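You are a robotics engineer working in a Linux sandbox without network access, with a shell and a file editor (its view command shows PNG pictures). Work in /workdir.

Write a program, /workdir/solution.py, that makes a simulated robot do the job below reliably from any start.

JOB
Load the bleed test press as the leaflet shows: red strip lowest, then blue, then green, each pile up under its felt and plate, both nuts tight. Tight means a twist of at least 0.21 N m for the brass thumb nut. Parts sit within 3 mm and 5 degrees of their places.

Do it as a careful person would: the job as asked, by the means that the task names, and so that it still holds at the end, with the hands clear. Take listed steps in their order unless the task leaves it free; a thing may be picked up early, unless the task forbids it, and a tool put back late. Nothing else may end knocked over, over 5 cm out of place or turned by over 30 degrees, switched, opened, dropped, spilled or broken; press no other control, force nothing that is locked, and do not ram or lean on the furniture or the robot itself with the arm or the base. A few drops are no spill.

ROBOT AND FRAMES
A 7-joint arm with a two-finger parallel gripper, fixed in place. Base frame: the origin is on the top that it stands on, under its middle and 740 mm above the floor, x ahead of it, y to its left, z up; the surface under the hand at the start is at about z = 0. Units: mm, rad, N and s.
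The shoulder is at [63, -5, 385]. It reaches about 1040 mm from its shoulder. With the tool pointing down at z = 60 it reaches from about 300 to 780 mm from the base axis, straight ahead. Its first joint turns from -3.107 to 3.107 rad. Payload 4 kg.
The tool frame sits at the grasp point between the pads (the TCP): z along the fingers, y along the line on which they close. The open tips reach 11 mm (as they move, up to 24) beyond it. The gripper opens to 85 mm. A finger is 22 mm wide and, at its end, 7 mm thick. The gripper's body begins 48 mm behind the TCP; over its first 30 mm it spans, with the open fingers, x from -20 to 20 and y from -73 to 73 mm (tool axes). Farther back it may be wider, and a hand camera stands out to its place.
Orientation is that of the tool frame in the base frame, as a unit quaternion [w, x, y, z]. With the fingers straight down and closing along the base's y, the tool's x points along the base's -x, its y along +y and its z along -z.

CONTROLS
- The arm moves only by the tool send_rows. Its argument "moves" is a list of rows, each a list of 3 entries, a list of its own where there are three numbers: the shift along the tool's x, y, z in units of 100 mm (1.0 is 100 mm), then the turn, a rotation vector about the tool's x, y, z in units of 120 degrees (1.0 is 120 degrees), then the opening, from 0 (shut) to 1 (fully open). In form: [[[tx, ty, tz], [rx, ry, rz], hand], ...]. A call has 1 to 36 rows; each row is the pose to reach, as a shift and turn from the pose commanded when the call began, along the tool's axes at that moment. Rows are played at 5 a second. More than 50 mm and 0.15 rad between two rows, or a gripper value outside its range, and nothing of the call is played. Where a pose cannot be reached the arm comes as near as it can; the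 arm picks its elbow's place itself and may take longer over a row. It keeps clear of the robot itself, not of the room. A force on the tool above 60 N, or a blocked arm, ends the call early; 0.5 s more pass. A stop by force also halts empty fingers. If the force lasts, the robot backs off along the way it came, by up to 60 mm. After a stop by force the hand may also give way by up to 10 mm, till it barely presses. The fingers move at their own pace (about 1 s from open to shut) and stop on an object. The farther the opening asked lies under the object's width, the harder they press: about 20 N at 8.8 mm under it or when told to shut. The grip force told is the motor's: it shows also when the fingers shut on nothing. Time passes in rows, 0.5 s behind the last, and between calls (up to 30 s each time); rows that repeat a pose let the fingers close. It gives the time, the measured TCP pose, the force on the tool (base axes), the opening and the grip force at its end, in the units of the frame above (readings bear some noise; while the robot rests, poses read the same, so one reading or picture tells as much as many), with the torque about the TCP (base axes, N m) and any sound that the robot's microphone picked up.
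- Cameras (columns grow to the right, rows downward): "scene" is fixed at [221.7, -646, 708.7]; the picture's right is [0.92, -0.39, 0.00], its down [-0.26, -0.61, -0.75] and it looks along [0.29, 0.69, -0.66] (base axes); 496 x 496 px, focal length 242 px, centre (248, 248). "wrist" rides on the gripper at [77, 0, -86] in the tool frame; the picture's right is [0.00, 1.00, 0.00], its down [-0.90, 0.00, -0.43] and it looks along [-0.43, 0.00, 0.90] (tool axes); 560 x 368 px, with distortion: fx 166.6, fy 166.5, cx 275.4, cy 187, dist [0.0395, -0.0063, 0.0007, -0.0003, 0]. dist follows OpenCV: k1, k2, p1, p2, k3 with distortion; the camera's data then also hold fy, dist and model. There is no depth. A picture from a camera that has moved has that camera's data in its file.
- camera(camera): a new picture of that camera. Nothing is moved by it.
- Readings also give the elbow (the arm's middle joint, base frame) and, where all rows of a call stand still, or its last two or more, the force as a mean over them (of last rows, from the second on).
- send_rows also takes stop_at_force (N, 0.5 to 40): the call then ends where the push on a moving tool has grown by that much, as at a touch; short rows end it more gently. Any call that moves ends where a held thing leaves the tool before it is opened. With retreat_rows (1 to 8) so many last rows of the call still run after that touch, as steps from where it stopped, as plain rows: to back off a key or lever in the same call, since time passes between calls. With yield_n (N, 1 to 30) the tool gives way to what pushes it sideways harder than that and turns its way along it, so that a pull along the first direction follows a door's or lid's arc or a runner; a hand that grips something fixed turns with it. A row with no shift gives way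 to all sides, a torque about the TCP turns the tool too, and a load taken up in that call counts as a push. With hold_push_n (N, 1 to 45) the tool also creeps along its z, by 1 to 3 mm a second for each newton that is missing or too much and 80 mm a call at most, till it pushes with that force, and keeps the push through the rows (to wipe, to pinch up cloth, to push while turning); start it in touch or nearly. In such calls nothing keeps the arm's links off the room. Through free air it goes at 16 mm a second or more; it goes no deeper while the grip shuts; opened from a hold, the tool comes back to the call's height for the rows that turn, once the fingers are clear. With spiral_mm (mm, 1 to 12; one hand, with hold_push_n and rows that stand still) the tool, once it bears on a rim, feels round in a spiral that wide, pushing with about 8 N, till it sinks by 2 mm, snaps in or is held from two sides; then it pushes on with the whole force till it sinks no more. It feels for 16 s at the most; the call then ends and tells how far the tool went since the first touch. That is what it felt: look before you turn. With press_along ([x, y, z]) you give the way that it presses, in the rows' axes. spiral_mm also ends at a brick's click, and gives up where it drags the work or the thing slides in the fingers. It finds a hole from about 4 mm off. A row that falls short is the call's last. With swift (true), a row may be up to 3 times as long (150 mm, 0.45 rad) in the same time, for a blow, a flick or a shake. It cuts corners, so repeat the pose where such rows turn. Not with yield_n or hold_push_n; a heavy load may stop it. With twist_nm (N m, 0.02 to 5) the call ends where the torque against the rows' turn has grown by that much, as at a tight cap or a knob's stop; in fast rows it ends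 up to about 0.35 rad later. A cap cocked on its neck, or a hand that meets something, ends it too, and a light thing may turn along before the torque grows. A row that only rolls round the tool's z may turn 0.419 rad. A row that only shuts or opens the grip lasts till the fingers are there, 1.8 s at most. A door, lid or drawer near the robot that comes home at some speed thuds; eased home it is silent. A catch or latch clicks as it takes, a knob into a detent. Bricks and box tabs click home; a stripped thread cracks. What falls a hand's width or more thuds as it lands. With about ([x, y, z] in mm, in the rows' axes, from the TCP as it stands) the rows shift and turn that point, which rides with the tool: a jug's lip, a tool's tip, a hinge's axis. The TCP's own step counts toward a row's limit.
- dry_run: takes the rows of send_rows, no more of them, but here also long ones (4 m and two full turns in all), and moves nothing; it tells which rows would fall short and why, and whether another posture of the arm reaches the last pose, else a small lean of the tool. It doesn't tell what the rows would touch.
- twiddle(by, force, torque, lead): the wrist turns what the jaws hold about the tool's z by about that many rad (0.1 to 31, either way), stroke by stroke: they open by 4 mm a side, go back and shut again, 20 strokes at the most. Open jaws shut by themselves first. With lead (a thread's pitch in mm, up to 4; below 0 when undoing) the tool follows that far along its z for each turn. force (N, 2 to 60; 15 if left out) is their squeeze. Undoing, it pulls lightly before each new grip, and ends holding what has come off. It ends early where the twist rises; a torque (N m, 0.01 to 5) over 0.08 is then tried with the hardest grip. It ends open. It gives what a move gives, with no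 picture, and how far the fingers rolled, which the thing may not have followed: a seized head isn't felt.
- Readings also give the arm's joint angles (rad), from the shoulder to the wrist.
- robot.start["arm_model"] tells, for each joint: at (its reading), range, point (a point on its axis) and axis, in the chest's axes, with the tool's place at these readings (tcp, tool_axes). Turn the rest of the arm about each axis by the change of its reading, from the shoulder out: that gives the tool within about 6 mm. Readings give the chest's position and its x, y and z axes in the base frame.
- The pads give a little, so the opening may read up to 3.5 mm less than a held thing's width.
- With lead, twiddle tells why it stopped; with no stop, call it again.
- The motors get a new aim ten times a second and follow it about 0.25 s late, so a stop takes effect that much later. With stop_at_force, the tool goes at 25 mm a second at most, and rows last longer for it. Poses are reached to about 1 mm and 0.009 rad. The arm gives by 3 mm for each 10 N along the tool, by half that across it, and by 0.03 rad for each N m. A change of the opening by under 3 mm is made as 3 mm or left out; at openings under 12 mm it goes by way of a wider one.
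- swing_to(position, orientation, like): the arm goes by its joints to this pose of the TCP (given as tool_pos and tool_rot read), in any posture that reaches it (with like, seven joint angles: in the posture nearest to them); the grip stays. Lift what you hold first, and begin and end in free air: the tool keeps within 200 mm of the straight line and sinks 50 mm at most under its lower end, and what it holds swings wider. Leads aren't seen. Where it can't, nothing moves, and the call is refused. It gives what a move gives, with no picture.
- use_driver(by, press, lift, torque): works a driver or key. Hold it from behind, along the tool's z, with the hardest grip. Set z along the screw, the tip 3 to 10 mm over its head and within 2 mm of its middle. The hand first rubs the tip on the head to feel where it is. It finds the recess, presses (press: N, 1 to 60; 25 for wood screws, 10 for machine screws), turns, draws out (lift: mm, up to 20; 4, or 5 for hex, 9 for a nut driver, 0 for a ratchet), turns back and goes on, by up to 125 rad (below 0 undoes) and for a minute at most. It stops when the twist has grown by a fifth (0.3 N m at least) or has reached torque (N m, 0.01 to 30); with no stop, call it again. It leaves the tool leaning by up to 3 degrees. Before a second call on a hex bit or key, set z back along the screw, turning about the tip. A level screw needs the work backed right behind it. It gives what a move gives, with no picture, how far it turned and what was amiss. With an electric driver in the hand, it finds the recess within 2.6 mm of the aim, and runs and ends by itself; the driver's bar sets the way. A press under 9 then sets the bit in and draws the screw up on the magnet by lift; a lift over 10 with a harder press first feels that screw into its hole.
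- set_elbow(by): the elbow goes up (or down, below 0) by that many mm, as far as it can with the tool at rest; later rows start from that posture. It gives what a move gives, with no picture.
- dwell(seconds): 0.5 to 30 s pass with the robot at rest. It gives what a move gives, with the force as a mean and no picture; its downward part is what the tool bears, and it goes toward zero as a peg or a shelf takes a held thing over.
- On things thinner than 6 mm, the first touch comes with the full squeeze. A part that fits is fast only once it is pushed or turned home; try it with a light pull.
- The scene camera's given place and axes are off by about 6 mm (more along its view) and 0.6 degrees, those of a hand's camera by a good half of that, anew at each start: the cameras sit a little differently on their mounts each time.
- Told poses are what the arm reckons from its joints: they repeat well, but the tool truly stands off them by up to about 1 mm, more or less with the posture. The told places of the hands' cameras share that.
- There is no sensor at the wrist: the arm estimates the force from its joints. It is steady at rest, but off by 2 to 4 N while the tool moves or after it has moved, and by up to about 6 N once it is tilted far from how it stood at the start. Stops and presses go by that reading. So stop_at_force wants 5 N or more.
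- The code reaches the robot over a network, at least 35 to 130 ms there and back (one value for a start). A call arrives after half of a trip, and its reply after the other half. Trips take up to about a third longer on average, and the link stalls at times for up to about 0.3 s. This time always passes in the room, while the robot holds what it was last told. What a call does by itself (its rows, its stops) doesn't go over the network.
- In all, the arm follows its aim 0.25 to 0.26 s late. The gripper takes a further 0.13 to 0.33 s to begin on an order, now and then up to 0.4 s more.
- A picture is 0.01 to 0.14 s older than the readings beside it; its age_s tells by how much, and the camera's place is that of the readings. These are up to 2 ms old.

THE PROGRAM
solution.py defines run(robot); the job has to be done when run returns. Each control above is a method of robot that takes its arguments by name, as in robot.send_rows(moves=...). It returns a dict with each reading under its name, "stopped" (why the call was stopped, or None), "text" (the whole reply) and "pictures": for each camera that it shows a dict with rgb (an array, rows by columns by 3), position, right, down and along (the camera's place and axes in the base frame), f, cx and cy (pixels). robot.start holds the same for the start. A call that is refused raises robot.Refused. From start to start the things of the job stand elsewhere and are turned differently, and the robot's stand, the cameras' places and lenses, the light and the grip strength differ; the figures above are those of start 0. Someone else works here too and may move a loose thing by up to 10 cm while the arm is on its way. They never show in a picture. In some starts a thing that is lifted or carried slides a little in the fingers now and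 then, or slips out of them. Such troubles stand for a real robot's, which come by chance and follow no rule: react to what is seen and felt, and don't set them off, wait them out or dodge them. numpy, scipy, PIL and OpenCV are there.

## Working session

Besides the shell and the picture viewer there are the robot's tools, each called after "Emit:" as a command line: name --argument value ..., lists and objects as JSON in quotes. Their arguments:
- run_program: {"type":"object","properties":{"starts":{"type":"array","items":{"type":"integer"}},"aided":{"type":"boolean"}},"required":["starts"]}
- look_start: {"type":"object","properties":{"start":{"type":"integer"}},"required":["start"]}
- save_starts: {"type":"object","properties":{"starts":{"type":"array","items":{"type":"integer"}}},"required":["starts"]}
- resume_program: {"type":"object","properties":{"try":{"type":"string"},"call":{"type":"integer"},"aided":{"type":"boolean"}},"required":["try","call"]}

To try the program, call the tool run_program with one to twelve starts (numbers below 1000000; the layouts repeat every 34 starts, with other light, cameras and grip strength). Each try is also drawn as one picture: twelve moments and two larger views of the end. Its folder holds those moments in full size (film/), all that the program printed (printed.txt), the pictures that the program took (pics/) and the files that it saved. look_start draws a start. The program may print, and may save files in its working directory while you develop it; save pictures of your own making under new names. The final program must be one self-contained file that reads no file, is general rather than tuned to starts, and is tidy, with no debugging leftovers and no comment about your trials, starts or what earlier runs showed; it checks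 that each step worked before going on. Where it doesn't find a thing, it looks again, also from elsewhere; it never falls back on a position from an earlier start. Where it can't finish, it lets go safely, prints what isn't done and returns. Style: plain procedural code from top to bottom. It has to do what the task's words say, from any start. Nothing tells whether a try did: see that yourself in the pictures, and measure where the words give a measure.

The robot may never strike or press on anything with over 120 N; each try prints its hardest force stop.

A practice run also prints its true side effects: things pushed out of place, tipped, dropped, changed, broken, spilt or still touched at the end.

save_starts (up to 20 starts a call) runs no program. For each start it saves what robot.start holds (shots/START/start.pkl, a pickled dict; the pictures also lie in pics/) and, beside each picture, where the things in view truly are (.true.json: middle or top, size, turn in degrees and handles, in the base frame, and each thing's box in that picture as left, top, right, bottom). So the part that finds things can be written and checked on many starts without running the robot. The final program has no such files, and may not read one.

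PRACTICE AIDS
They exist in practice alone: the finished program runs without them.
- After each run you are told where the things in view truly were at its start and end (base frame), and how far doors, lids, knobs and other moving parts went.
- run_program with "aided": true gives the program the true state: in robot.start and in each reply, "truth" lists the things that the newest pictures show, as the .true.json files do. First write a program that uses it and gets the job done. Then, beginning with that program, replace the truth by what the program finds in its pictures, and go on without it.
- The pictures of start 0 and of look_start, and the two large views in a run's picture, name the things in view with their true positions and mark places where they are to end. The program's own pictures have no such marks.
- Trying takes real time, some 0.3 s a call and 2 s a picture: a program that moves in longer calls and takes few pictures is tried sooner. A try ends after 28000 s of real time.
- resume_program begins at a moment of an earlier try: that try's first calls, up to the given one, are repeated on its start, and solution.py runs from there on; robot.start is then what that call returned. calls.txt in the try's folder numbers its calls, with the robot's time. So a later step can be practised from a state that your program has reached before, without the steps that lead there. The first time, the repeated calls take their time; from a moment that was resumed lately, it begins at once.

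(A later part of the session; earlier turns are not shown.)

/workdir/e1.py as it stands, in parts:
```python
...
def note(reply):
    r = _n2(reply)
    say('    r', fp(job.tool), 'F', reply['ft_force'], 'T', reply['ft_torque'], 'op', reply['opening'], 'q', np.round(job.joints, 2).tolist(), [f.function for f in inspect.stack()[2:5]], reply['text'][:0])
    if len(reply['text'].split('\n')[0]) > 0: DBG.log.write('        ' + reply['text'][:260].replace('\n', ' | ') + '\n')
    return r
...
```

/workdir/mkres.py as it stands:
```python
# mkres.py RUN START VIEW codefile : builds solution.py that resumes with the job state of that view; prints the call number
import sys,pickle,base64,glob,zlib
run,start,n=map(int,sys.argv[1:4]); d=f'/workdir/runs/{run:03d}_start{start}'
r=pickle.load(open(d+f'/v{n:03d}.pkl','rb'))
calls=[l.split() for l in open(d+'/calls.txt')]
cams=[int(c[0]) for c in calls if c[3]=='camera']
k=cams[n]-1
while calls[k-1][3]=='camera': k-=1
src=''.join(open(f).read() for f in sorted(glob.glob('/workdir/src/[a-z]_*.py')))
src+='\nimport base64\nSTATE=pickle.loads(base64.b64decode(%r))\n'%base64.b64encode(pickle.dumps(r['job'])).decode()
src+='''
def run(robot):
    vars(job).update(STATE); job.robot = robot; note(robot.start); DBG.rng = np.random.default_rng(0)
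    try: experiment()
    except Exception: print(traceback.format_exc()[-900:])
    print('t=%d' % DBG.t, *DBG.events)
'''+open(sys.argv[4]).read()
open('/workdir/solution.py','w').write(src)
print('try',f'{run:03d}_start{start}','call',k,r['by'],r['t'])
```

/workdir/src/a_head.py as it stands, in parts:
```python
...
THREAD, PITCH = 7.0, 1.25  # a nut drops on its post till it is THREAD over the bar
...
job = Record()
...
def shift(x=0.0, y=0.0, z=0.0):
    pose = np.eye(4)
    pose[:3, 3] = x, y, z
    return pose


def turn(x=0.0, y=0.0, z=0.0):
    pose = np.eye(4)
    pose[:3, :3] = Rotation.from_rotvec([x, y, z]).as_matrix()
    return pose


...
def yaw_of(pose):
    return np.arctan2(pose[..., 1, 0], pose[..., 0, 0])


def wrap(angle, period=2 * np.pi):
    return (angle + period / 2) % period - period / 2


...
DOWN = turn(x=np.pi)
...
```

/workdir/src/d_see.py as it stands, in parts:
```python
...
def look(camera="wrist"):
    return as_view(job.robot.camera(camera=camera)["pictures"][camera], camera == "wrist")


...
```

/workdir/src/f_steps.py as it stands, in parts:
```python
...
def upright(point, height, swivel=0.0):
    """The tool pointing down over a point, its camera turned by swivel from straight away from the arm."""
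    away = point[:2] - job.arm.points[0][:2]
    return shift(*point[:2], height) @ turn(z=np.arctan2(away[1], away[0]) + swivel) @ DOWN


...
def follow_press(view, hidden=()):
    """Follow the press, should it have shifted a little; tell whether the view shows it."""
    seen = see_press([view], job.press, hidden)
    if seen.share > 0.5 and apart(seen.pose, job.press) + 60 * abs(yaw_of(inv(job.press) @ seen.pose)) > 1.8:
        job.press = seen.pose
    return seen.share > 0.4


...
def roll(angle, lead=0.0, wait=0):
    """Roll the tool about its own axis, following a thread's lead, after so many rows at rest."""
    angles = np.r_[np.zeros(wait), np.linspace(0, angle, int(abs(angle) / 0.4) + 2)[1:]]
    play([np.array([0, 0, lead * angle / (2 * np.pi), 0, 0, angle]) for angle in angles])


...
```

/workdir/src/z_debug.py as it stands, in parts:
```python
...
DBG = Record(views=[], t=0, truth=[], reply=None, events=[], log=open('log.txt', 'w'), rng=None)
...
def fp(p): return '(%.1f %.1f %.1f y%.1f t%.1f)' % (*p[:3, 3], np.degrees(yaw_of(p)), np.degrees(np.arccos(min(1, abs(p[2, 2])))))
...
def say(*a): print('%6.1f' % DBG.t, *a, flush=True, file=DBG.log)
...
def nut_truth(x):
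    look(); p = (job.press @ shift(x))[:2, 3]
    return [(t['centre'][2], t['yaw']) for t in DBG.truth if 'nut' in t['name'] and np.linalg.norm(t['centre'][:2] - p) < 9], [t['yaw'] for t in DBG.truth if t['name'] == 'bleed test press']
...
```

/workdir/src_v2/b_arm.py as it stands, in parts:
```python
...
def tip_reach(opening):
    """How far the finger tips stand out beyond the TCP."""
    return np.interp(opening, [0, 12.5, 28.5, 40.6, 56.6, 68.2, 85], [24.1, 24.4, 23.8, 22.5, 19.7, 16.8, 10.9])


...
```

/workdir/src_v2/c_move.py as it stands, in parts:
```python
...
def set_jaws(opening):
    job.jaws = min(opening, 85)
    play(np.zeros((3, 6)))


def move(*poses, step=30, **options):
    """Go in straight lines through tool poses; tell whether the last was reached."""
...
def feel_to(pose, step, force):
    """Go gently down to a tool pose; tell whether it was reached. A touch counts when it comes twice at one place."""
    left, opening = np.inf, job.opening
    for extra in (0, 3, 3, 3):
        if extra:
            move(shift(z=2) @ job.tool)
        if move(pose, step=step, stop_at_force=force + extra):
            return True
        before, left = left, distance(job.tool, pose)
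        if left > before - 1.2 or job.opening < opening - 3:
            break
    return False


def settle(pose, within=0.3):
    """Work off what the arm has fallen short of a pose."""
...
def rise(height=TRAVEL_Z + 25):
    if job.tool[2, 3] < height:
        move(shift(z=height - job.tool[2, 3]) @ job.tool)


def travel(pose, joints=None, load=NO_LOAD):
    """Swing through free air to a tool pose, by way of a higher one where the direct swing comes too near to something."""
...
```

View /workdir/pics/a.png

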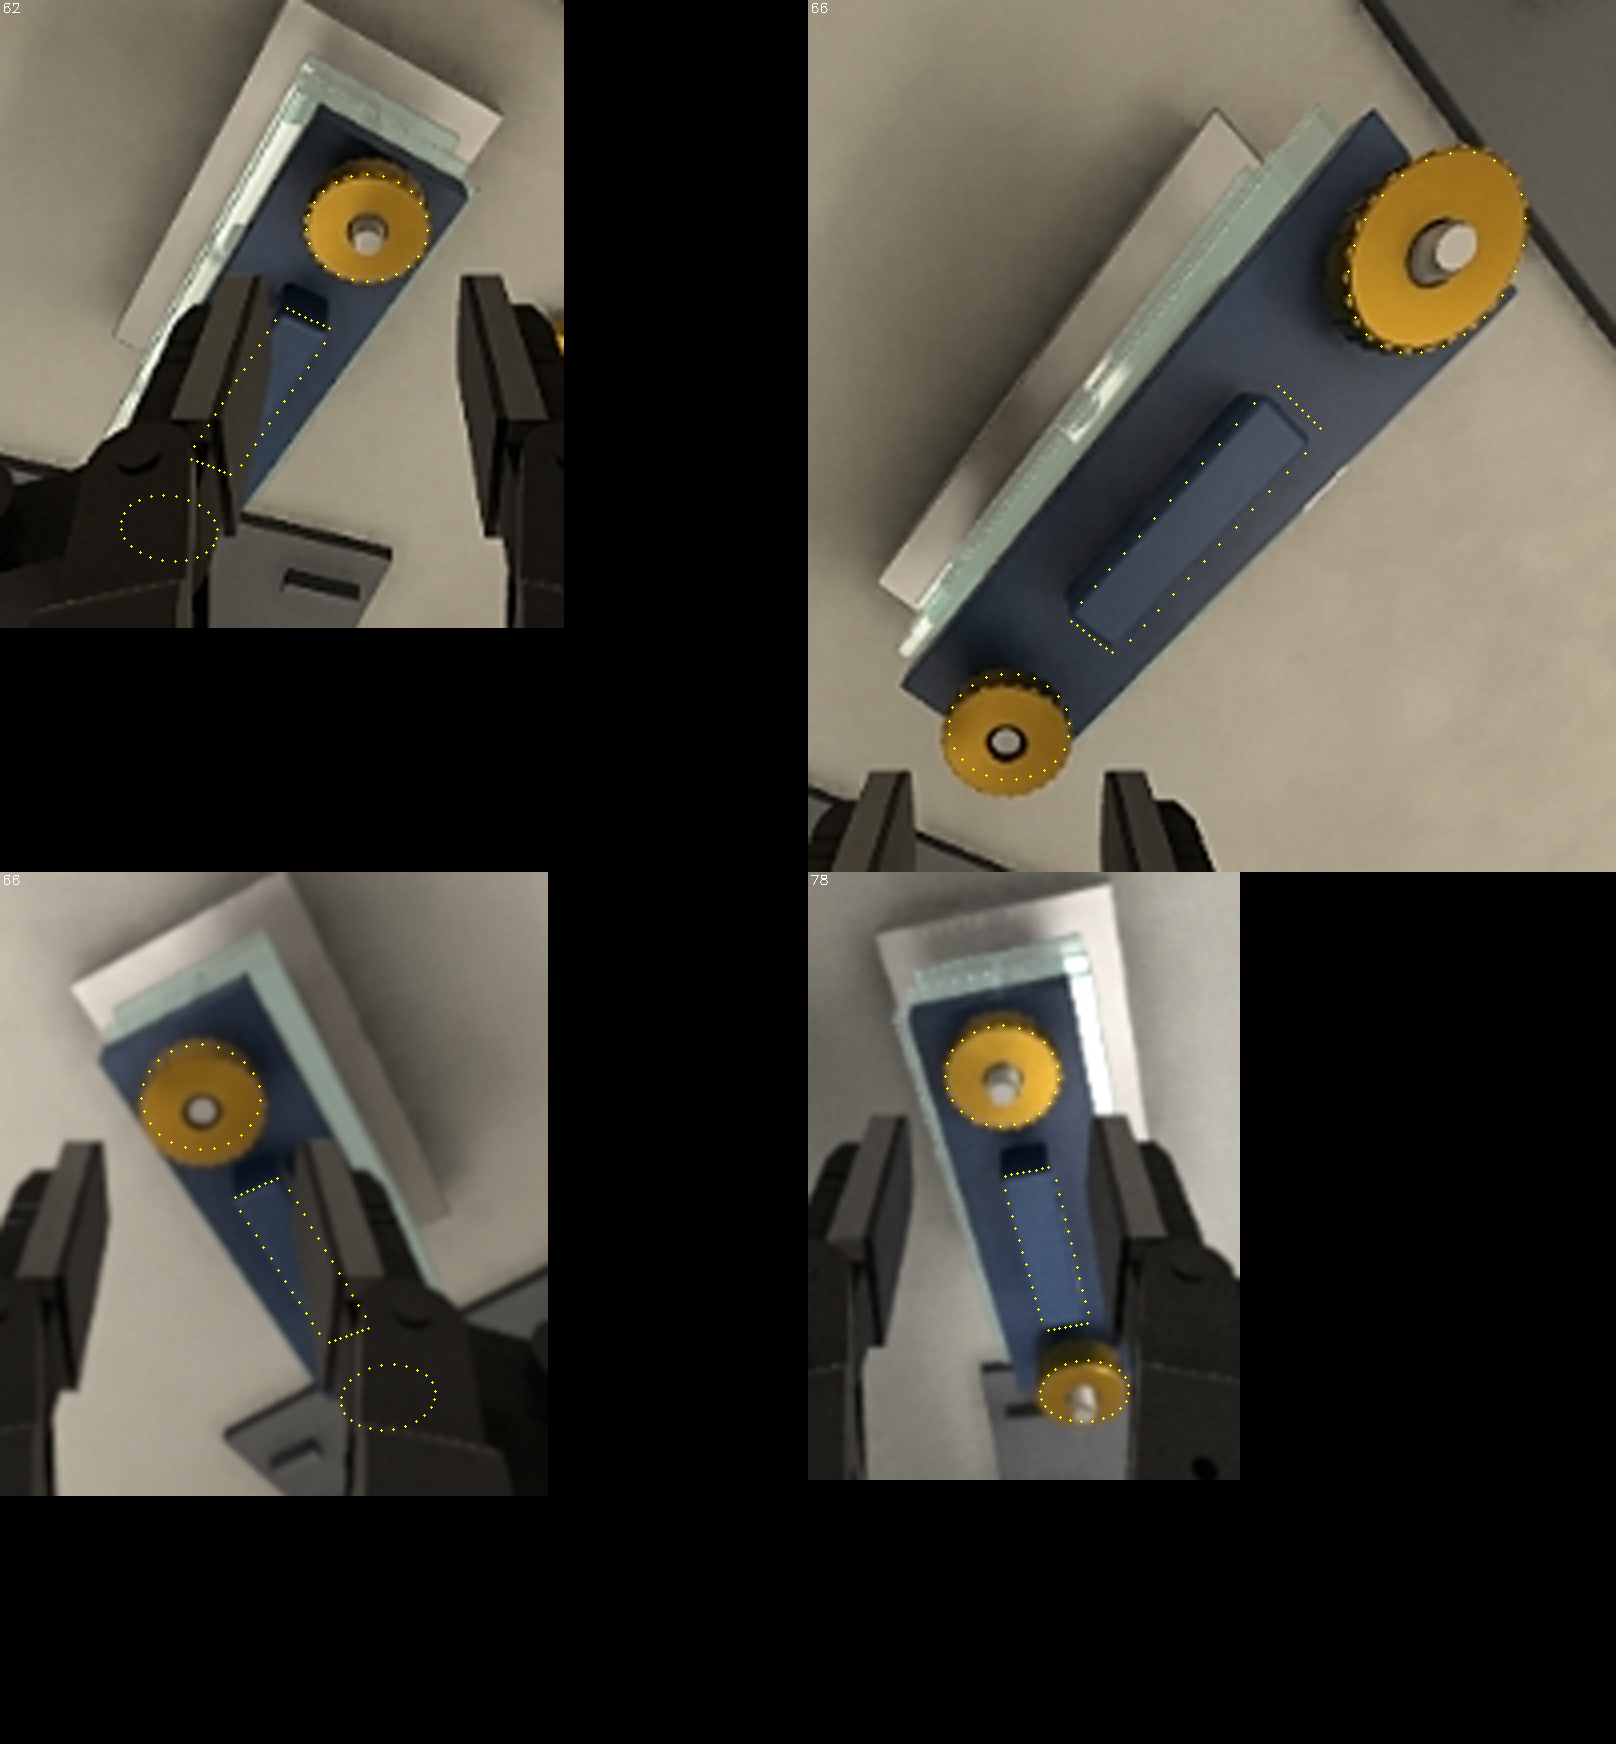

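```bash
cd /workdir; cat > e2.py <<'E'
def grip_pose(x, swivel):
    over = upright((job.press @ shift(x))[:3, 3], job.level + 6.5 + tip_reach(28))
    side = yaw_of(job.press) + np.pi * np.round((yaw_of(over) - yaw_of(job.press)) / np.pi)
    return shift(*over[:3, 3]) @ turn(z=side + swivel) @ DOWN
def st(tag):
    r = DBG.reply
    say(tag, fp(job.tool), 'th %.0f' % np.degrees(wrap(yaw_of(job.press) - yaw_of(job.tool), np.pi)), 'F', r['ft_force'], 'T', r['ft_torque'][2], 'op', r['opening'], 'q', np.round(job.joints, 2).tolist())
def go(x):
    rise(); set_jaws(38)
    travel(shift(z=40) @ grip_pose(x, 0.8))
    follow_press(look())
    feel_to(grip_pose(x, 0.8), 4, 8); settle(grip_pose(x, 0.8)); st('reach')
def tw(x, by, twist):
    r = job.robot.twiddle(by=by, force=20, torque=twist, lead=PITCH); note(r); job.jaws = job.opening
    st('TW ' + r['text'].split('fingers rolled')[-1][:90].replace('\n', ' '))
    say('     ', nut_truth(x))
    job.jaws = 38
    move(grip_pose(x, 0.8)); settle(grip_pose(x, 0.8), 0.9)
    return 'torque asked' in (r['stopped'] or '')
def experiment():
    x = -58.0
    go(x)
    for k in range(18):
        set_jaws(0); st('shut')
        roll(1.6, PITCH); st('fwd')
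        job.jaws = 38
        roll(-1.6, wait=2); st('back')
        settle(grip_pose(x, 0.8), 0.9)
    say(nut_truth(x))
    for rnd in range(4):
        for x in (-58.0, 58.0):
            go(x)
            for k in range(4):
                if tw(x, 1.0, 0.3): break
    rise(); look()
E
python3 mkres.py 21 11 66 e2.py
```

```text
try 021_start11 call 415 ['look_at_nut', 'reach_nut', 'run_down', 'fasten_nuts', 'run', 'run'] 717.0
```

Emit:
resume_program --try "021_start11" --call 415 --aided true

```text
start 11: the program ran to its end; ended at 1208 s after 203 calls; force stops 0; side effects: none; picture: runs/023_start11/film.png
truly, at the start (base frame, mm): red carpet strip middle [602.0, 177.0, 23.0], turned -2.0 degrees; white felt pad middle [724.0, 96.0, 19.0], turned -2.0 degrees; clear press plate middle [212.0, 133.0, 20.0], turned 10.0 degrees; blue carpet strip middle [605.0, 255.0, 23.0], turned -2.0 degrees; white felt pad middle [726.0, 174.0, 19.0], turned -2.0 degrees; clear press plate middle [195.0, 221.0, 20.0], turned 10.0 degrees; green carpet strip middle [600.0, 99.0, 23.0], turned -2.0 degrees; white felt pad middle [728.0, 252.0, 19.0], turned -2.0 degrees; clear press plate middle [179.0, 310.0, 20.0], turned 10.0 degrees; blue pressure bar middle [460.0, 338.0, 13.0], turned 4.0 degrees; brass thumb nut middle [435.0, 121.0, 8.0], turned 178.0 degrees; brass thumb nut middle [342.0, 360.0, 8.0], turned -155.0 degrees; bleed test press middle [430.0, 250.0, 55.0], turned 0.0 degrees; specimen board middle [664.0, 176.0, 9.0], turned -2.0 degrees; leaflet middle [440.0, 550.0, 133.0], turned -5.0 degrees
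truly, at the end (base frame, mm): white felt pad middle [430.0, 250.0, 31.0], turned 0.0 degrees; clear press plate middle [430.0, 250.0, 75.0], turned 0.0 degrees; blue carpet strip middle [429.0, 250.0, 43.0], turned 0.0 degrees; white felt pad middle [429.0, 250.0, 51.0], turned 0.0 degrees; clear press plate middle [429.0, 249.0, 55.0], turned 0.0 degrees; green carpet strip middle [430.0, 250.0, 63.0], turned 0.0 degrees; clear press plate middle [430.0, 250.0, 35.0], turned 0.0 degrees; blue pressure bar middle [429.0, 250.0, 91.0], turned -1.0 degrees; brass thumb nut middle [372.0, 250.0, 96.0], turned 92.0 degrees; brass thumb nut middle [488.0, 250.0, 95.0], turned 67.0 degrees; bleed test press middle [430.0, 250.0, 55.0], turned 0.0 degrees; specimen board middle [664.0, 176.0, 9.0], turned -2.0 degrees; leaflet middle [440.0, 550.0, 133.0], turned -5.0 degrees; plate board middle [195.0, 221.0, 9.0], turned 10.0 degrees
t=1207
```

```bash
cd /workdir; cat runs/023_start11/log.txt | grep -v STOP | cut -c1-250
```

```text
 719.5   fit follow_press press v 0 (429.8 250.3 0.0 y-0.1 t0.0) s0.75 m0.75 err[-0.2 0.3 z0.0 y-0.1] tilt 0
 725.5 reach (372.1 249.1 118.4 y45.8 t0.4) th -46 F [0.1, -1.0, -1.0] T -0.11 op 38.1 q [0.65, 0.68, -0.02, 2.01, 0.02, 0.45, 0.12]
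 727.2 shut (371.5 249.5 118.1 y45.8 t0.4) th -46 F [-1.3, 0.3, -0.7] T -0.12 op 27.3 q [0.65, 0.68, -0.02, 2.01, 0.02, 0.45, 0.12]
 729.0 fwd (371.5 250.1 118.1 y-46.1 t0.5) th 46 F [-2.2, -1.9, -1.5] T -0.08 op 27.3 q [0.93, 0.7, 0.38, 2.03, -0.53, 0.51, -0.97]
 732.2 back (372.3 250.0 117.8 y46.2 t0.5) th -46 F [-0.6, -0.2, -0.6] T -0.03 op 38.1 q [0.65, 0.69, -0.03, 2.01, 0.04, 0.46, 0.1]
 734.0 shut (372.7 250.7 117.9 y46.1 t0.5) th -46 F [-0.1, -1.3, -0.7] T -0.12 op 27.3 q [0.65, 0.69, -0.03, 2.0, 0.04, 0.46, 0.1]
 735.9 fwd (372.6 249.2 117.8 y-46.1 t0.3) th 46 F [3.2, -4.4, -0.8] T -0.1 op 27.3 q [0.94, 0.71, 0.39, 2.03, -0.54, 0.52, -0.96]
 739.5 back (372.2 249.5 117.9 y46.1 t0.5) th -46 F [0.5, -1.5, -0.7] T 0.02 op 38.1 q [0.66, 0.68, -0.02, 2.01, 0.03, 0.45, 0.11]
 741.1 shut (372.0 249.6 118.0 y46.2 t0.5) th -46 F [-1.0, -0.1, 0.2] T -0.1 op 27.3 q [0.66, 0.68, -0.02, 2.01, 0.02, 0.45, 0.11]
 742.8 fwd (372.1 249.6 117.7 y-46.0 t0.2) th 46 F [0.7, -1.9, -1.1] T -0.14 op 27.3 q [0.94, 0.7, 0.38, 2.03, -0.52, 0.51, -0.97]
 745.4 back (372.4 249.4 117.8 y46.2 t0.2) th -46 F [-0.5, -2.2, -1.3] T 0.0 op 38.5 q [0.65, 0.68, -0.03, 2.01, 0.04, 0.45, 0.1]
 747.4 shut (372.0 249.7 117.8 y46.2 t0.3) th -46 F [-1.5, -1.5, -0.7] T -0.02 op 27.3 q [0.65, 0.68, -0.03, 2.01, 0.04, 0.45, 0.1]
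 749.2 fwd (372.1 249.6 117.5 y-45.8 t0.3) th 46 F [-0.1, -2.0, 0.1] T -0.05 op 27.3 q [0.95, 0.71, 0.39, 2.03, -0.54, 0.51, -0.96]
 752.0 back (372.1 249.8 117.1 y46.3 t0.3) th -46 F [0.4, -0.8, -1.9] T -0.15 op 38.1 q [0.65, 0.69, -0.02, 2.02, 0.03, 0.44, 0.11]
 754.6 shut (372.0 250.0 118.1 y45.4 t0.3) th -45 F [-0.5, -0.8, -0.8] T -0.06 op 27.3 q [0.65, 0.68, -0.02, 2.01, 0.02, 0.45, 0.11]
 756.3 fwd (371.8 249.8 117.9 y-46.0 t0.1) th 46 F [-2.6, -1.3, -1.4] T -0.13 op 27.3 q [0.94, 0.7, 0.38, 2.03, -0.53, 0.5, -0.97]
 758.8 back (372.0 249.8 118.3 y45.8 t0.3) th -46 F [0.0, -2.1, -1.2] T -0.17 op 38.1 q [0.67, 0.68, -0.0, 2.01, 0.01, 0.45, 0.12]
 760.3 shut (372.0 250.2 118.5 y45.7 t0.1) th -46 F [-0.3, -1.1, -0.8] T -0.16 op 27.3 q [0.67, 0.68, -0.0, 2.01, 0.01, 0.45, 0.12]
 762.0 fwd (371.9 249.8 118.2 y-46.2 t0.3) th 46 F [-1.4, -1.9, -0.4] T -0.02 op 27.3 q [0.94, 0.7, 0.39, 2.03, -0.54, 0.51, -0.96]
 764.5 back (372.4 250.1 117.9 y46.2 t0.2) th -46 F [0.8, -0.9, -0.4] T -0.15 op 38.1 q [0.66, 0.68, -0.02, 2.01, 0.03, 0.45, 0.1]
 766.3 shut (372.0 250.1 117.8 y45.5 t0.2) th -45 F [-1.6, 1.8, -0.1] T -0.07 op 27.3 q [0.66, 0.68, -0.02, 2.01, 0.03, 0.44, 0.1]
 767.9 fwd (372.2 249.7 117.4 y-46.3 t0.3) th 46 F [-2.2, -1.0, -0.7] T 0.07 op 27.3 q [0.95, 0.71, 0.4, 2.03, -0.56, 0.51, -0.95]
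 770.4 back (372.4 249.7 117.6 y45.8 t0.1) th -46 F [0.8, -1.1, -0.8] T -0.11 op 38.1 q [0.67, 0.68, -0.0, 2.02, 0.01, 0.44, 0.11]
 773.5 shut (371.9 249.8 118.6 y46.1 t0.4) th -46 F [-0.4, -0.6, -1.1] T -0.13 op 27.5 q [0.66, 0.68, -0.01, 2.02, 0.01, 0.44, 0.12]
 775.2 fwd (371.9 249.7 118.3 y-45.6 t0.4) th 46 F [0.3, -2.2, -1.2] T -0.06 op 27.3 q [0.94, 0.7, 0.38, 2.03, -0.54, 0.5, -0.95]
 777.7 back (372.6 250.1 119.2 y46.5 t0.2) th -46 F [-0.1, -2.7, -1.5] T -0.04 op 38.5 q [0.65, 0.68, -0.02, 2.01, 0.03, 0.45, 0.11]
 781.0 shut (372.0 250.0 118.1 y45.8 t0.3) th -46 F [0.0, -1.9, -1.0] T -0.02 op 27.3 q [0.66, 0.68, -0.02, 2.02, 0.03, 0.44, 0.1]
 782.7 fwd (372.0 249.5 117.8 y-46.0 t0.3) th 46 F [0.3, -1.3, -0.5] T -0.14 op 27.3 q [0.96, 0.71, 0.4, 2.03, -0.56, 0.51, -0.95]
 785.1 back (372.9 250.2 118.4 y46.1 t0.6) th -46 F [-0.4, -1.8, -0.7] T -0.05 op 38.5 q [0.67, 0.68, -0.0, 2.02, 0.02, 0.43, 0.11]
 787.5 shut (371.5 249.1 117.7 y45.3 t0.4) th -45 F [-0.2, -1.8, -0.4] T -0.15 op 27.5 q [0.66, 0.68, -0.01, 2.01, 0.01, 0.45, 0.11]
 789.2 fwd (371.2 250.4 117.8 y-46.1 t0.2) th 46 F [-0.8, 0.4, -1.3] T -0.05 op 27.3 q [0.94, 0.7, 0.39, 2.03, -0.54, 0.51, -0.97]
 791.7 back (371.7 249.3 117.8 y45.7 t0.2) th -46 F [-0.3, -1.0, -1.6] T -0.07 op 38.5 q [0.67, 0.68, -0.0, 2.01, -0.0, 0.45, 0.13]
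 793.4 shut (371.5 249.2 117.9 y45.6 t0.4) th -46 F [-0.9, -0.6, -1.2] T -0.11 op 27.5 q [0.67, 0.68, -0.0, 2.01, -0.0, 0.45, 0.13]
 795.1 fwd (371.3 250.4 117.8 y-46.2 t0.2) th 46 F [0.6, 0.9, -1.3] T -0.07 op 27.3 q [0.95, 0.7, 0.4, 2.03, -0.55, 0.51, -0.96]
 797.6 back (371.7 249.2 116.8 y45.6 t0.4) th -46 F [0.3, -1.1, 0.3] T -0.1 op 38.5 q [0.66, 0.69, -0.02, 2.01, 0.02, 0.45, 0.11]
 801.6 shut (372.2 250.0 118.9 y45.8 t0.0) th -46 F [-0.1, -1.3, -0.8] T -0.07 op 27.5 q [0.66, 0.68, -0.01, 2.02, 0.02, 0.44, 0.11]
 803.3 fwd (372.1 249.9 118.4 y-46.2 t0.1) th 46 F [0.3, -1.0, -1.1] T -0.14 op 27.5 q [0.96, 0.7, 0.4, 2.03, -0.55, 0.51, -0.95]
 805.8 back (372.6 250.2 118.8 y46.3 t0.5) th -46 F [1.1, -0.3, -1.3] T -0.05 op 38.5 q [0.68, 0.68, -0.0, 2.01, 0.02, 0.45, 0.11]
 807.4 shut (372.4 250.4 118.8 y45.7 t0.3) th -46 F [0.2, -0.4, -1.5] T -0.07 op 27.5 q [0.68, 0.68, 0.0, 2.01, 0.01, 0.45, 0.11]
 809.1 fwd (372.2 249.5 118.2 y-45.8 t0.2) th 46 F [0.0, -0.9, -0.7] T -0.17 op 27.5 q [0.96, 0.71, 0.42, 2.03, -0.58, 0.52, -0.92]
 811.6 back (372.2 250.2 117.5 y46.0 t0.5) th -46 F [0.6, -1.9, -0.3] T -0.1 op 38.5 q [0.69, 0.68, 0.02, 2.02, -0.01, 0.44, 0.13]
 814.7 shut (372.0 249.6 118.8 y46.2 t0.5) th -46 F [-1.0, -1.0, -1.8] T -0.02 op 27.5 q [0.68, 0.68, 0.01, 2.01, -0.01, 0.46, 0.15]
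 816.4 fwd (371.9 249.7 118.5 y-45.7 t0.3) th 46 F [1.0, -1.3, -0.4] T -0.05 op 27.5 q [0.95, 0.71, 0.4, 2.03, -0.56, 0.52, -0.94]
 818.8 back (372.2 249.8 118.5 y46.3 t0.1) th -46 F [0.2, -1.1, 0.1] T -0.04 op 37.6 q [0.66, 0.68, -0.01, 2.02, 0.01, 0.44, 0.13]
 820.6 shut (372.2 249.8 118.6 y46.1 t0.2) th -46 F [0.5, -1.2, 0.2] T -0.02 op 27.5 q [0.66, 0.68, -0.01, 2.02, 0.01, 0.44, 0.13]
 822.3 fwd (372.1 249.3 118.2 y-46.1 t0.1) th 46 F [-0.6, -1.2, -0.5] T -0.13 op 27.5 q [0.97, 0.71, 0.42, 2.03, -0.56, 0.52, -0.94]
 824.8 back (372.2 250.1 118.0 y46.3 t0.1) th -46 F [1.0, -1.7, -0.7] T -0.07 op 38.1 q [0.68, 0.68, 0.0, 2.02, -0.0, 0.44, 0.13]
 826.4 shut (372.2 250.0 118.0 y46.2 t0.1) th -46 F [1.5, -2.5, -0.4] T -0.1 op 27.5 q [0.68, 0.68, 0.0, 2.02, -0.0, 0.44, 0.13]
 828.0 fwd (372.1 249.5 117.8 y-46.0 t0.1) th 46 F [-0.8, -1.8, -0.3] T -0.13 op 27.5 q [0.95, 0.71, 0.4, 2.03, -0.55, 0.51, -0.95]
 830.7 back (372.4 249.9 118.1 y46.3 t0.0) th -46 F [0.8, -1.1, -1.0] T 0.01 op 37.6 q [0.66, 0.68, -0.01, 2.02, 0.02, 0.44, 0.12]
 832.5 shut (372.1 250.0 118.1 y46.2 t0.1) th -46 F [0.2, -0.5, -0.7] T 0.0 op 27.9 q [0.66, 0.68, -0.01, 2.02, 0.02, 0.44, 0.12]
 834.2 fwd (372.2 249.5 117.8 y-46.1 t0.1) th 46 F [-1.3, -2.3, -0.6] T -0.2 op 27.9 q [0.96, 0.71, 0.41, 2.03, -0.56, 0.52, -0.94]
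 836.7 back (372.6 249.7 117.9 y46.3 t0.3) th -46 F [0.3, -2.0, 0.0] T -0.19 op 38.1 q [0.66, 0.68, -0.01, 2.01, 0.0, 0.45, 0.13]
 838.2 shut (372.2 250.0 117.8 y46.2 t0.4) th -46 F [0.8, -1.8, 0.2] T -0.14 op 27.9 q [0.66, 0.68, -0.01, 2.01, 0.0, 0.45, 0.13]
 839.9 fwd (372.1 249.5 117.5 y-45.8 t0.1) th 46 F [-0.1, -2.0, -0.2] T -0.07 op 27.9 q [0.96, 0.71, 0.42, 2.03, -0.57, 0.51, -0.93]
 842.4 back (372.4 249.4 116.9 y46.3 t0.1) th -46 F [1.3, -1.6, -1.4] T -0.15 op 38.1 q [0.67, 0.68, -0.0, 2.02, 0.0, 0.44, 0.14]
 843.2 ([(98.0, -44.0)], [0.0])
 846.3   fit follow_press press v 2 (430.1 249.8 0.0 y-0.1 t0.0) s0.75 m0.75 err[0.1 -0.2 z0.0 y-0.1] tilt 0
 849.7 reach (372.5 249.6 118.1 y45.9 t0.2) th -46 F [1.2, -0.9, -0.3] T -0.08 op 38.1 q [0.66, 0.68, -0.0, 2.02, 0.0, 0.44, 0.13]
 856.4 TW : 0.995 strokes: 1 (372.2 249.7 118.0 y-11.3 t0.2) th 11 F [0.3, -1.0, -0.7] T 0.03 op 42.0 q [0.82, 0.68, 0.21, 2.03, -0.3, 0.46, -0.58]
 856.4       ([(97.0, -101.0)], [0.0])
 865.8 TW : 0.995 strokes: 1 (372.4 249.9 118.2 y-11.6 t0.1) th 12 F [-0.4, -2.0, -2.0] T -0.07 op 42.0 q [0.82, 0.68, 0.21, 2.02, -0.3, 0.46, -0.59]
 865.8       ([(97.0, -158.0)], [0.0])
 875.3 TW : 0.995 strokes: 1 (371.9 250.0 117.9 y-11.3 t0.0) th 11 F [1.4, -1.9, -1.9] T -0.11 op 42.0 q [0.81, 0.68, 0.2, 2.02, -0.28, 0.46, -0.6]
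 875.3       ([(97.0, 145.0)], [0.0])
 885.0 TW : 0.995 strokes: 1 (372.1 249.7 118.7 y-11.2 t0.3) th 11 F [1.3, -2.6, -1.4] T -0.08 op 41.6 q [0.8, 0.68, 0.19, 2.02, -0.28, 0.46, -0.6]
 885.0       ([(97.0, 88.0)], [0.0])
 891.5   fit follow_press press v 7 (430.1 249.6 0.0 y0.1 t0.0) s1.00 m1.00 err[0.1 -0.4 z0.0 y0.1] tilt 0
 895.9 reach (488.2 250.0 118.1 y45.9 t0.3) th -46 F [0.4, -1.7, -1.2] T -0.01 op 37.6 q [0.51, 0.81, -0.02, 1.67, 0.02, 0.67, 0.26]
 902.6 TW : 0.995 strokes: 1 (488.5 249.4 118.7 y-11.4 t0.3) th 11 F [0.5, -0.7, -0.2] T -0.02 op 42.0 q [0.65, 0.81, 0.21, 1.69, -0.25, 0.67, -0.52]
 902.6       ([(96.0, -96.0)], [0.0])
 911.9 TW : 0.995 strokes: 1 (487.9 249.8 118.2 y-11.4 t0.3) th 11 F [1.0, -1.5, -2.4] T -0.01 op 42.0 q [0.64, 0.81, 0.18, 1.68, -0.2, 0.68, -0.56]
 911.9       ([(96.0, -153.0)], [0.0])
 921.0 TW : 0.995 strokes: 1 (488.3 249.5 118.2 y-11.5 t0.2) th 12 F [1.0, -0.6, -1.3] T -0.07 op 41.6 q [0.63, 0.81, 0.17, 1.68, -0.2, 0.66, -0.56]
 921.0       ([(96.0, 151.0)], [0.0])
 930.5 TW : 0.995 strokes: 1 (487.8 250.0 117.8 y-11.3 t0.2) th 11 F [0.1, -1.4, -0.3] T 0.0 op 41.6 q [0.63, 0.81, 0.16, 1.69, -0.19, 0.66, -0.56]
 930.5       ([(96.0, 94.0)], [0.0])
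 937.1   fit follow_press press v 12 (429.7 250.3 0.0 y0.0 t0.0) s0.75 m0.75 err[-0.3 0.3 z0.0 y0.0] tilt 0
 940.8 reach (372.2 249.4 118.6 y46.0 t0.1) th -46 F [1.2, -1.2, -1.3] T 0.0 op 38.5 q [0.66, 0.68, -0.01, 2.02, 0.01, 0.44, 0.12]
 947.5 TW : 0.995 strokes: 1 (371.7 249.9 118.5 y-11.4 t0.1) th 11 F [0.7, -0.8, -1.1] T 0.03 op 41.6 q [0.82, 0.68, 0.21, 2.02, -0.3, 0.46, -0.59]
 947.5       ([(97.0, 31.0)], [0.0])
 956.5 TW : 0.995 strokes: 1 (372.0 249.9 118.2 y-11.6 t0.3) th 12 F [1.2, -1.6, -1.5] T -0.08 op 41.6 q [0.81, 0.69, 0.2, 2.02, -0.29, 0.47, -0.6]
 956.5       ([(96.0, -27.0)], [0.0])
 966.0 TW : 0.995 strokes: 1 (371.8 249.8 118.2 y-11.4 t0.2) th 11 F [-1.1, -2.5, -0.6] T -0.04 op 41.6 q [0.81, 0.68, 0.19, 2.02, -0.28, 0.46, -0.6]
 966.0       ([(96.0, -84.0)], [0.0])
 975.4 TW : 0.995 strokes: 1 (371.8 250.0 118.5 y-11.0 t0.3) th 11 F [0.3, -1.7, -2.0] T -0.2 op 41.6 q [0.81, 0.68, 0.2, 2.02, -0.27, 0.46, -0.61]
 975.4       ([(96.0, -142.0)], [0.0])
 981.9   fit follow_press press v 17 (430.2 249.9 0.0 y0.0 t0.0) s1.00 m1.00 err[0.2 -0.1 z0.0 y0.0] tilt 0
 985.6 reach (488.3 249.8 118.1 y45.8 t0.4) th -46 F [0.3, -1.7, -0.2] T -0.13 op 37.6 q [0.51, 0.81, -0.01, 1.67, 0.01, 0.66, 0.27]
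 993.1 TW : 0.995 strokes: 1 (488.5 249.5 117.9 y-11.6 t0.3) th 12 F [0.6, -1.5, -1.9] T -0.1 op 42.0 q [0.64, 0.81, 0.18, 1.68, -0.22, 0.68, -0.54]
 993.1       ([(95.0, 72.0)], [0.0])
1003.0 TW : 0.995 strokes: 1 (488.1 249.5 118.1 y-11.4 t0.3) th 11 F [0.5, -1.0, -1.2] T -0.05 op 42.0 q [0.62, 0.8, 0.16, 1.69, -0.19, 0.66, -0.56]
1003.0       ([(95.0, 71.0)], [0.0])
1019.7 TW : 0.349 strokes: 2 stopped: the twist at the wrist rose to the torque asked for (487.9 249.7 118.5 y21.1 t0.2) th -21 F [0.6, -1.7, -1.2] T -0.02 op 42.5 q [0.53, 0.8, 0.0, 1.68, -0.01, 0.65, -0.15]
1019.7       ([(95.0, 69.0)], [0.0])
1025.2   fit follow_press press v 21 (429.7 250.3 0.0 y-0.2 t0.0) s0.75 m0.75 err[-0.3 0.3 z0.0 y-0.2] tilt 0
1027.9 reach (372.5 249.8 117.8 y45.9 t0.2) th -46 F [0.6, -0.9, -0.8] T 0.08 op 38.5 q [0.66, 0.68, -0.01, 2.02, 0.02, 0.44, 0.12]
1034.3 TW : 0.995 strokes: 1 (372.2 250.5 119.2 y-11.1 t0.4) th 11 F [1.2, -1.9, -0.2] T -0.04 op 42.0 q [0.82, 0.68, 0.21, 2.02, -0.31, 0.47, -0.57]
1034.3       ([(96.0, 161.0)], [0.0])
1045.4 TW : 0.995 strokes: 1 (371.6 249.9 117.7 y-11.8 t0.2) th 12 F [0.9, -1.0, -2.3] T -0.15 op 41.6 q [0.8, 0.68, 0.18, 2.02, -0.26, 0.46, -0.63]
1045.4       ([(96.0, 118.0)], [0.0])
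1063.6 TW : 0.995 strokes: 2 (372.2 249.7 118.2 y-10.7 t0.4) th 11 F [0.3, -1.8, -1.2] T -0.13 op 41.6 q [0.78, 0.68, 0.16, 2.02, -0.25, 0.45, -0.62]
1063.6       ([(96.0, 94.0)], [0.0])
1081.0 TW : 0.995 strokes: 2 (372.1 250.0 117.9 y-9.9 t0.5) th 10 F [0.2, -2.0, -1.7] T -0.1 op 41.6 q [0.8, 0.69, 0.17, 2.01, -0.23, 0.47, -0.63]
1081.0       ([(96.0, 92.0)], [0.0])
1087.4   fit follow_press press v 26 (430.0 249.6 0.0 y0.0 t0.0) s1.00 m1.00 err[0.0 -0.4 z0.0 y0.0] tilt 0
1090.9 reach (488.3 249.8 119.0 y45.8 t0.5) th -46 F [1.2, -1.0, -1.1] T 0.0 op 38.5 q [0.51, 0.81, -0.02, 1.67, 0.02, 0.67, 0.26]
1106.3 TW : 0.995 strokes: 2 (488.3 249.4 118.7 y-14.3 t0.3) th 14 F [0.0, -1.8, -2.0] T -0.01 op 42.0 q [0.66, 0.81, 0.22, 1.68, -0.25, 0.68, -0.56]
1106.3       ([(95.0, 69.0)], [0.0])
1122.0 TW : 0.017 strokes: 2 stopped: the twist at the wrist rose to the torque asked for (487.5 249.1 117.7 y45.5 t0.2) th -45 F [-0.5, -0.7, -1.9] T -0.18 op 42.0 q [0.48, 0.81, -0.06, 1.68, 0.08, 0.66, 0.2]
1122.0       ([(95.0, 69.0)], [0.0])
1127.2   fit follow_press press v 29 (429.7 250.0 0.0 y-0.2 t0.0) s0.75 m0.75 err[-0.3 -0.0 z0.0 y-0.2] tilt 0
1130.1 reach (372.0 249.7 117.8 y46.1 t0.0) th -46 F [-0.2, -1.9, -1.2] T 0.06 op 38.1 q [0.66, 0.68, -0.01, 2.02, 0.02, 0.44, 0.11]
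1142.1 TW : 0.017 strokes: 2 stopped: the twist at the wrist rose to the torque asked for (371.8 249.9 117.7 y43.9 t0.1) th -44 F [0.3, -1.2, -0.5] T 0.02 op 41.6 q [0.67, 0.68, -0.01, 2.02, 0.01, 0.44, 0.09]
1142.1       ([(96.0, 92.0)], [0.0])
1147.4   fit follow_press press v 31 (430.0 249.6 0.0 y0.1 t0.0) s1.00 m1.00 err[0.0 -0.4 z0.0 y0.1] tilt 0
1150.3 reach (488.0 249.9 118.1 y45.8 t0.1) th -46 F [0.0, -1.2, -1.0] T -0.08 op 38.5 q [0.52, 0.81, -0.01, 1.68, 0.01, 0.66, 0.26]
1165.4 TW : 0.995 strokes: 2 (488.3 249.5 117.7 y-14.6 t0.2) th 15 F [0.0, -1.0, -0.9] T -0.07 op 42.0 q [0.66, 0.81, 0.21, 1.69, -0.25, 0.67, -0.56]
1165.4       ([(95.0, 68.0)], [0.0])
1183.0 TW : 0.995 strokes: 2 (488.0 249.5 118.5 y17.8 t0.2) th -18 F [-1.0, -1.1, -1.8] T -0.12 op 41.6 q [0.56, 0.8, 0.05, 1.68, -0.07, 0.66, -0.15]
1183.0       ([(95.0, 68.0)], [0.0])
1193.4 TW : 0.995 strokes: 1 (488.4 249.7 118.3 y-11.6 t0.5) th 12 F [0.2, -1.3, -0.7] T -0.16 op 41.6 q [0.61, 0.81, 0.15, 1.68, -0.18, 0.67, -0.57]
1193.4       ([(95.0, 67.0)], [0.0])
1204.1 TW : 0.995 strokes: 1 (488.2 249.4 118.1 y-11.4 t0.5) th 11 F [-0.1, -2.0, -1.1] T -0.03 op 41.6 q [0.63, 0.8, 0.16, 1.69, -0.17, 0.66, -0.58]
1204.1       ([(95.0, 67.0)], [0.0])
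```

```bash
cd /workdir; python3 - <<'E'
s=open('e2.py').read()
s=s[:s.index('def experiment')].replace("def tw(x, by, twist):","def tw(x, by, twist, force=40):").replace("force=20","force=force").replace("st('TW '","st('TW %s %s %s %s' % (x, by, twist, force)")
s+='''def experiment():
    x = -58.0
    go(x)
    for k in range(22):
        set_jaws(0)
        roll(1.6, PITCH)
        job.jaws = 38
        roll(-1.6, wait=2)
        settle(grip_pose(x, 0.8), 0.9)
    say(nut_truth(x))
    for rnd in range(3):
        for x in (58.0, -58.0):
            go(x)
            for k in range(2):
                if tw(x, 1.5, 0.26): break
    for x in (58.0, -58.0):
        go(x)
        for twist, force in ((0.26, 40), (0.26, 40), (0.26, 60), (0.26, 60), (0.26, 20), (0.26, 10), (0.3, 60), (0.3, 60), (0.35, 60), (0.4, 60), (0.26, 40), (0.26, 40)):
            tw(x, 1.0, twist, force)
    rise(); look()
'''
open('e3.py','w').write(s)
E
python3 mkres.py 21 11 66 e3.py
```

```text
try 021_start11 call 415 ['look_at_nut', 'reach_nut', 'run_down', 'fasten_nuts', 'run', 'run'] 717.0
```

Emit:
resume_program --try "021_start11" --call 415 --aided true

```text
start 11: the program ran to its end; ended at 1419 s after 252 calls; force stops 0; side effects: none; picture: runs/024_start11/film.png
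truly, at the start (base frame, mm): red carpet strip middle [602.0, 177.0, 23.0], turned -2.0 degrees; white felt pad middle [724.0, 96.0, 19.0], turned -2.0 degrees; clear press plate middle [212.0, 133.0, 20.0], turned 10.0 degrees; blue carpet strip middle [605.0, 255.0, 23.0], turned -2.0 degrees; white felt pad middle [726.0, 174.0, 19.0], turned -2.0 degrees; clear press plate middle [195.0, 221.0, 20.0], turned 10.0 degrees; green carpet strip middle [600.0, 99.0, 23.0], turned -2.0 degrees; white felt pad middle [728.0, 252.0, 19.0], turned -2.0 degrees; clear press plate middle [179.0, 310.0, 20.0], turned 10.0 degrees; blue pressure bar middle [460.0, 338.0, 13.0], turned 4.0 degrees; brass thumb nut middle [435.0, 121.0, 8.0], turned 178.0 degrees; brass thumb nut middle [342.0, 360.0, 8.0], turned -155.0 degrees; bleed test press middle [430.0, 250.0, 55.0], turned 0.0 degrees; specimen board middle [664.0, 176.0, 9.0], turned -2.0 degrees; leaflet middle [440.0, 550.0, 133.0], turned -5.0 degrees
truly, at the end (base frame, mm): red carpet strip middle [431.0, 250.0, 23.0], turned 0.0 degrees; white felt pad middle [430.0, 249.0, 31.0], turned 0.0 degrees; clear press plate middle [430.0, 250.0, 75.0], turned 0.0 degrees; blue carpet strip middle [429.0, 250.0, 43.0], turned 0.0 degrees; white felt pad middle [429.0, 250.0, 51.0], turned 0.0 degrees; clear press plate middle [429.0, 249.0, 55.0], turned 0.0 degrees; green carpet strip middle [430.0, 250.0, 63.0], turned 0.0 degrees; clear press plate middle [430.0, 250.0, 35.0], turned 0.0 degrees; blue pressure bar middle [429.0, 250.0, 91.0], turned -1.0 degrees; brass thumb nut middle [372.0, 250.0, 95.0], turned 85.0 degrees; brass thumb nut middle [488.0, 250.0, 95.0], turned 84.0 degrees; bleed test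 press middle [430.0, 250.0, 55.0], turned 0.0 degrees; plate board middle [195.0, 221.0, 9.0], turned 10.0 degrees; leaflet middle [440.0, 550.0, 133.0], turned -5.0 degrees; specimen board middle [664.0, 176.0, 9.0], turned -2.0 degrees
t=1419
```

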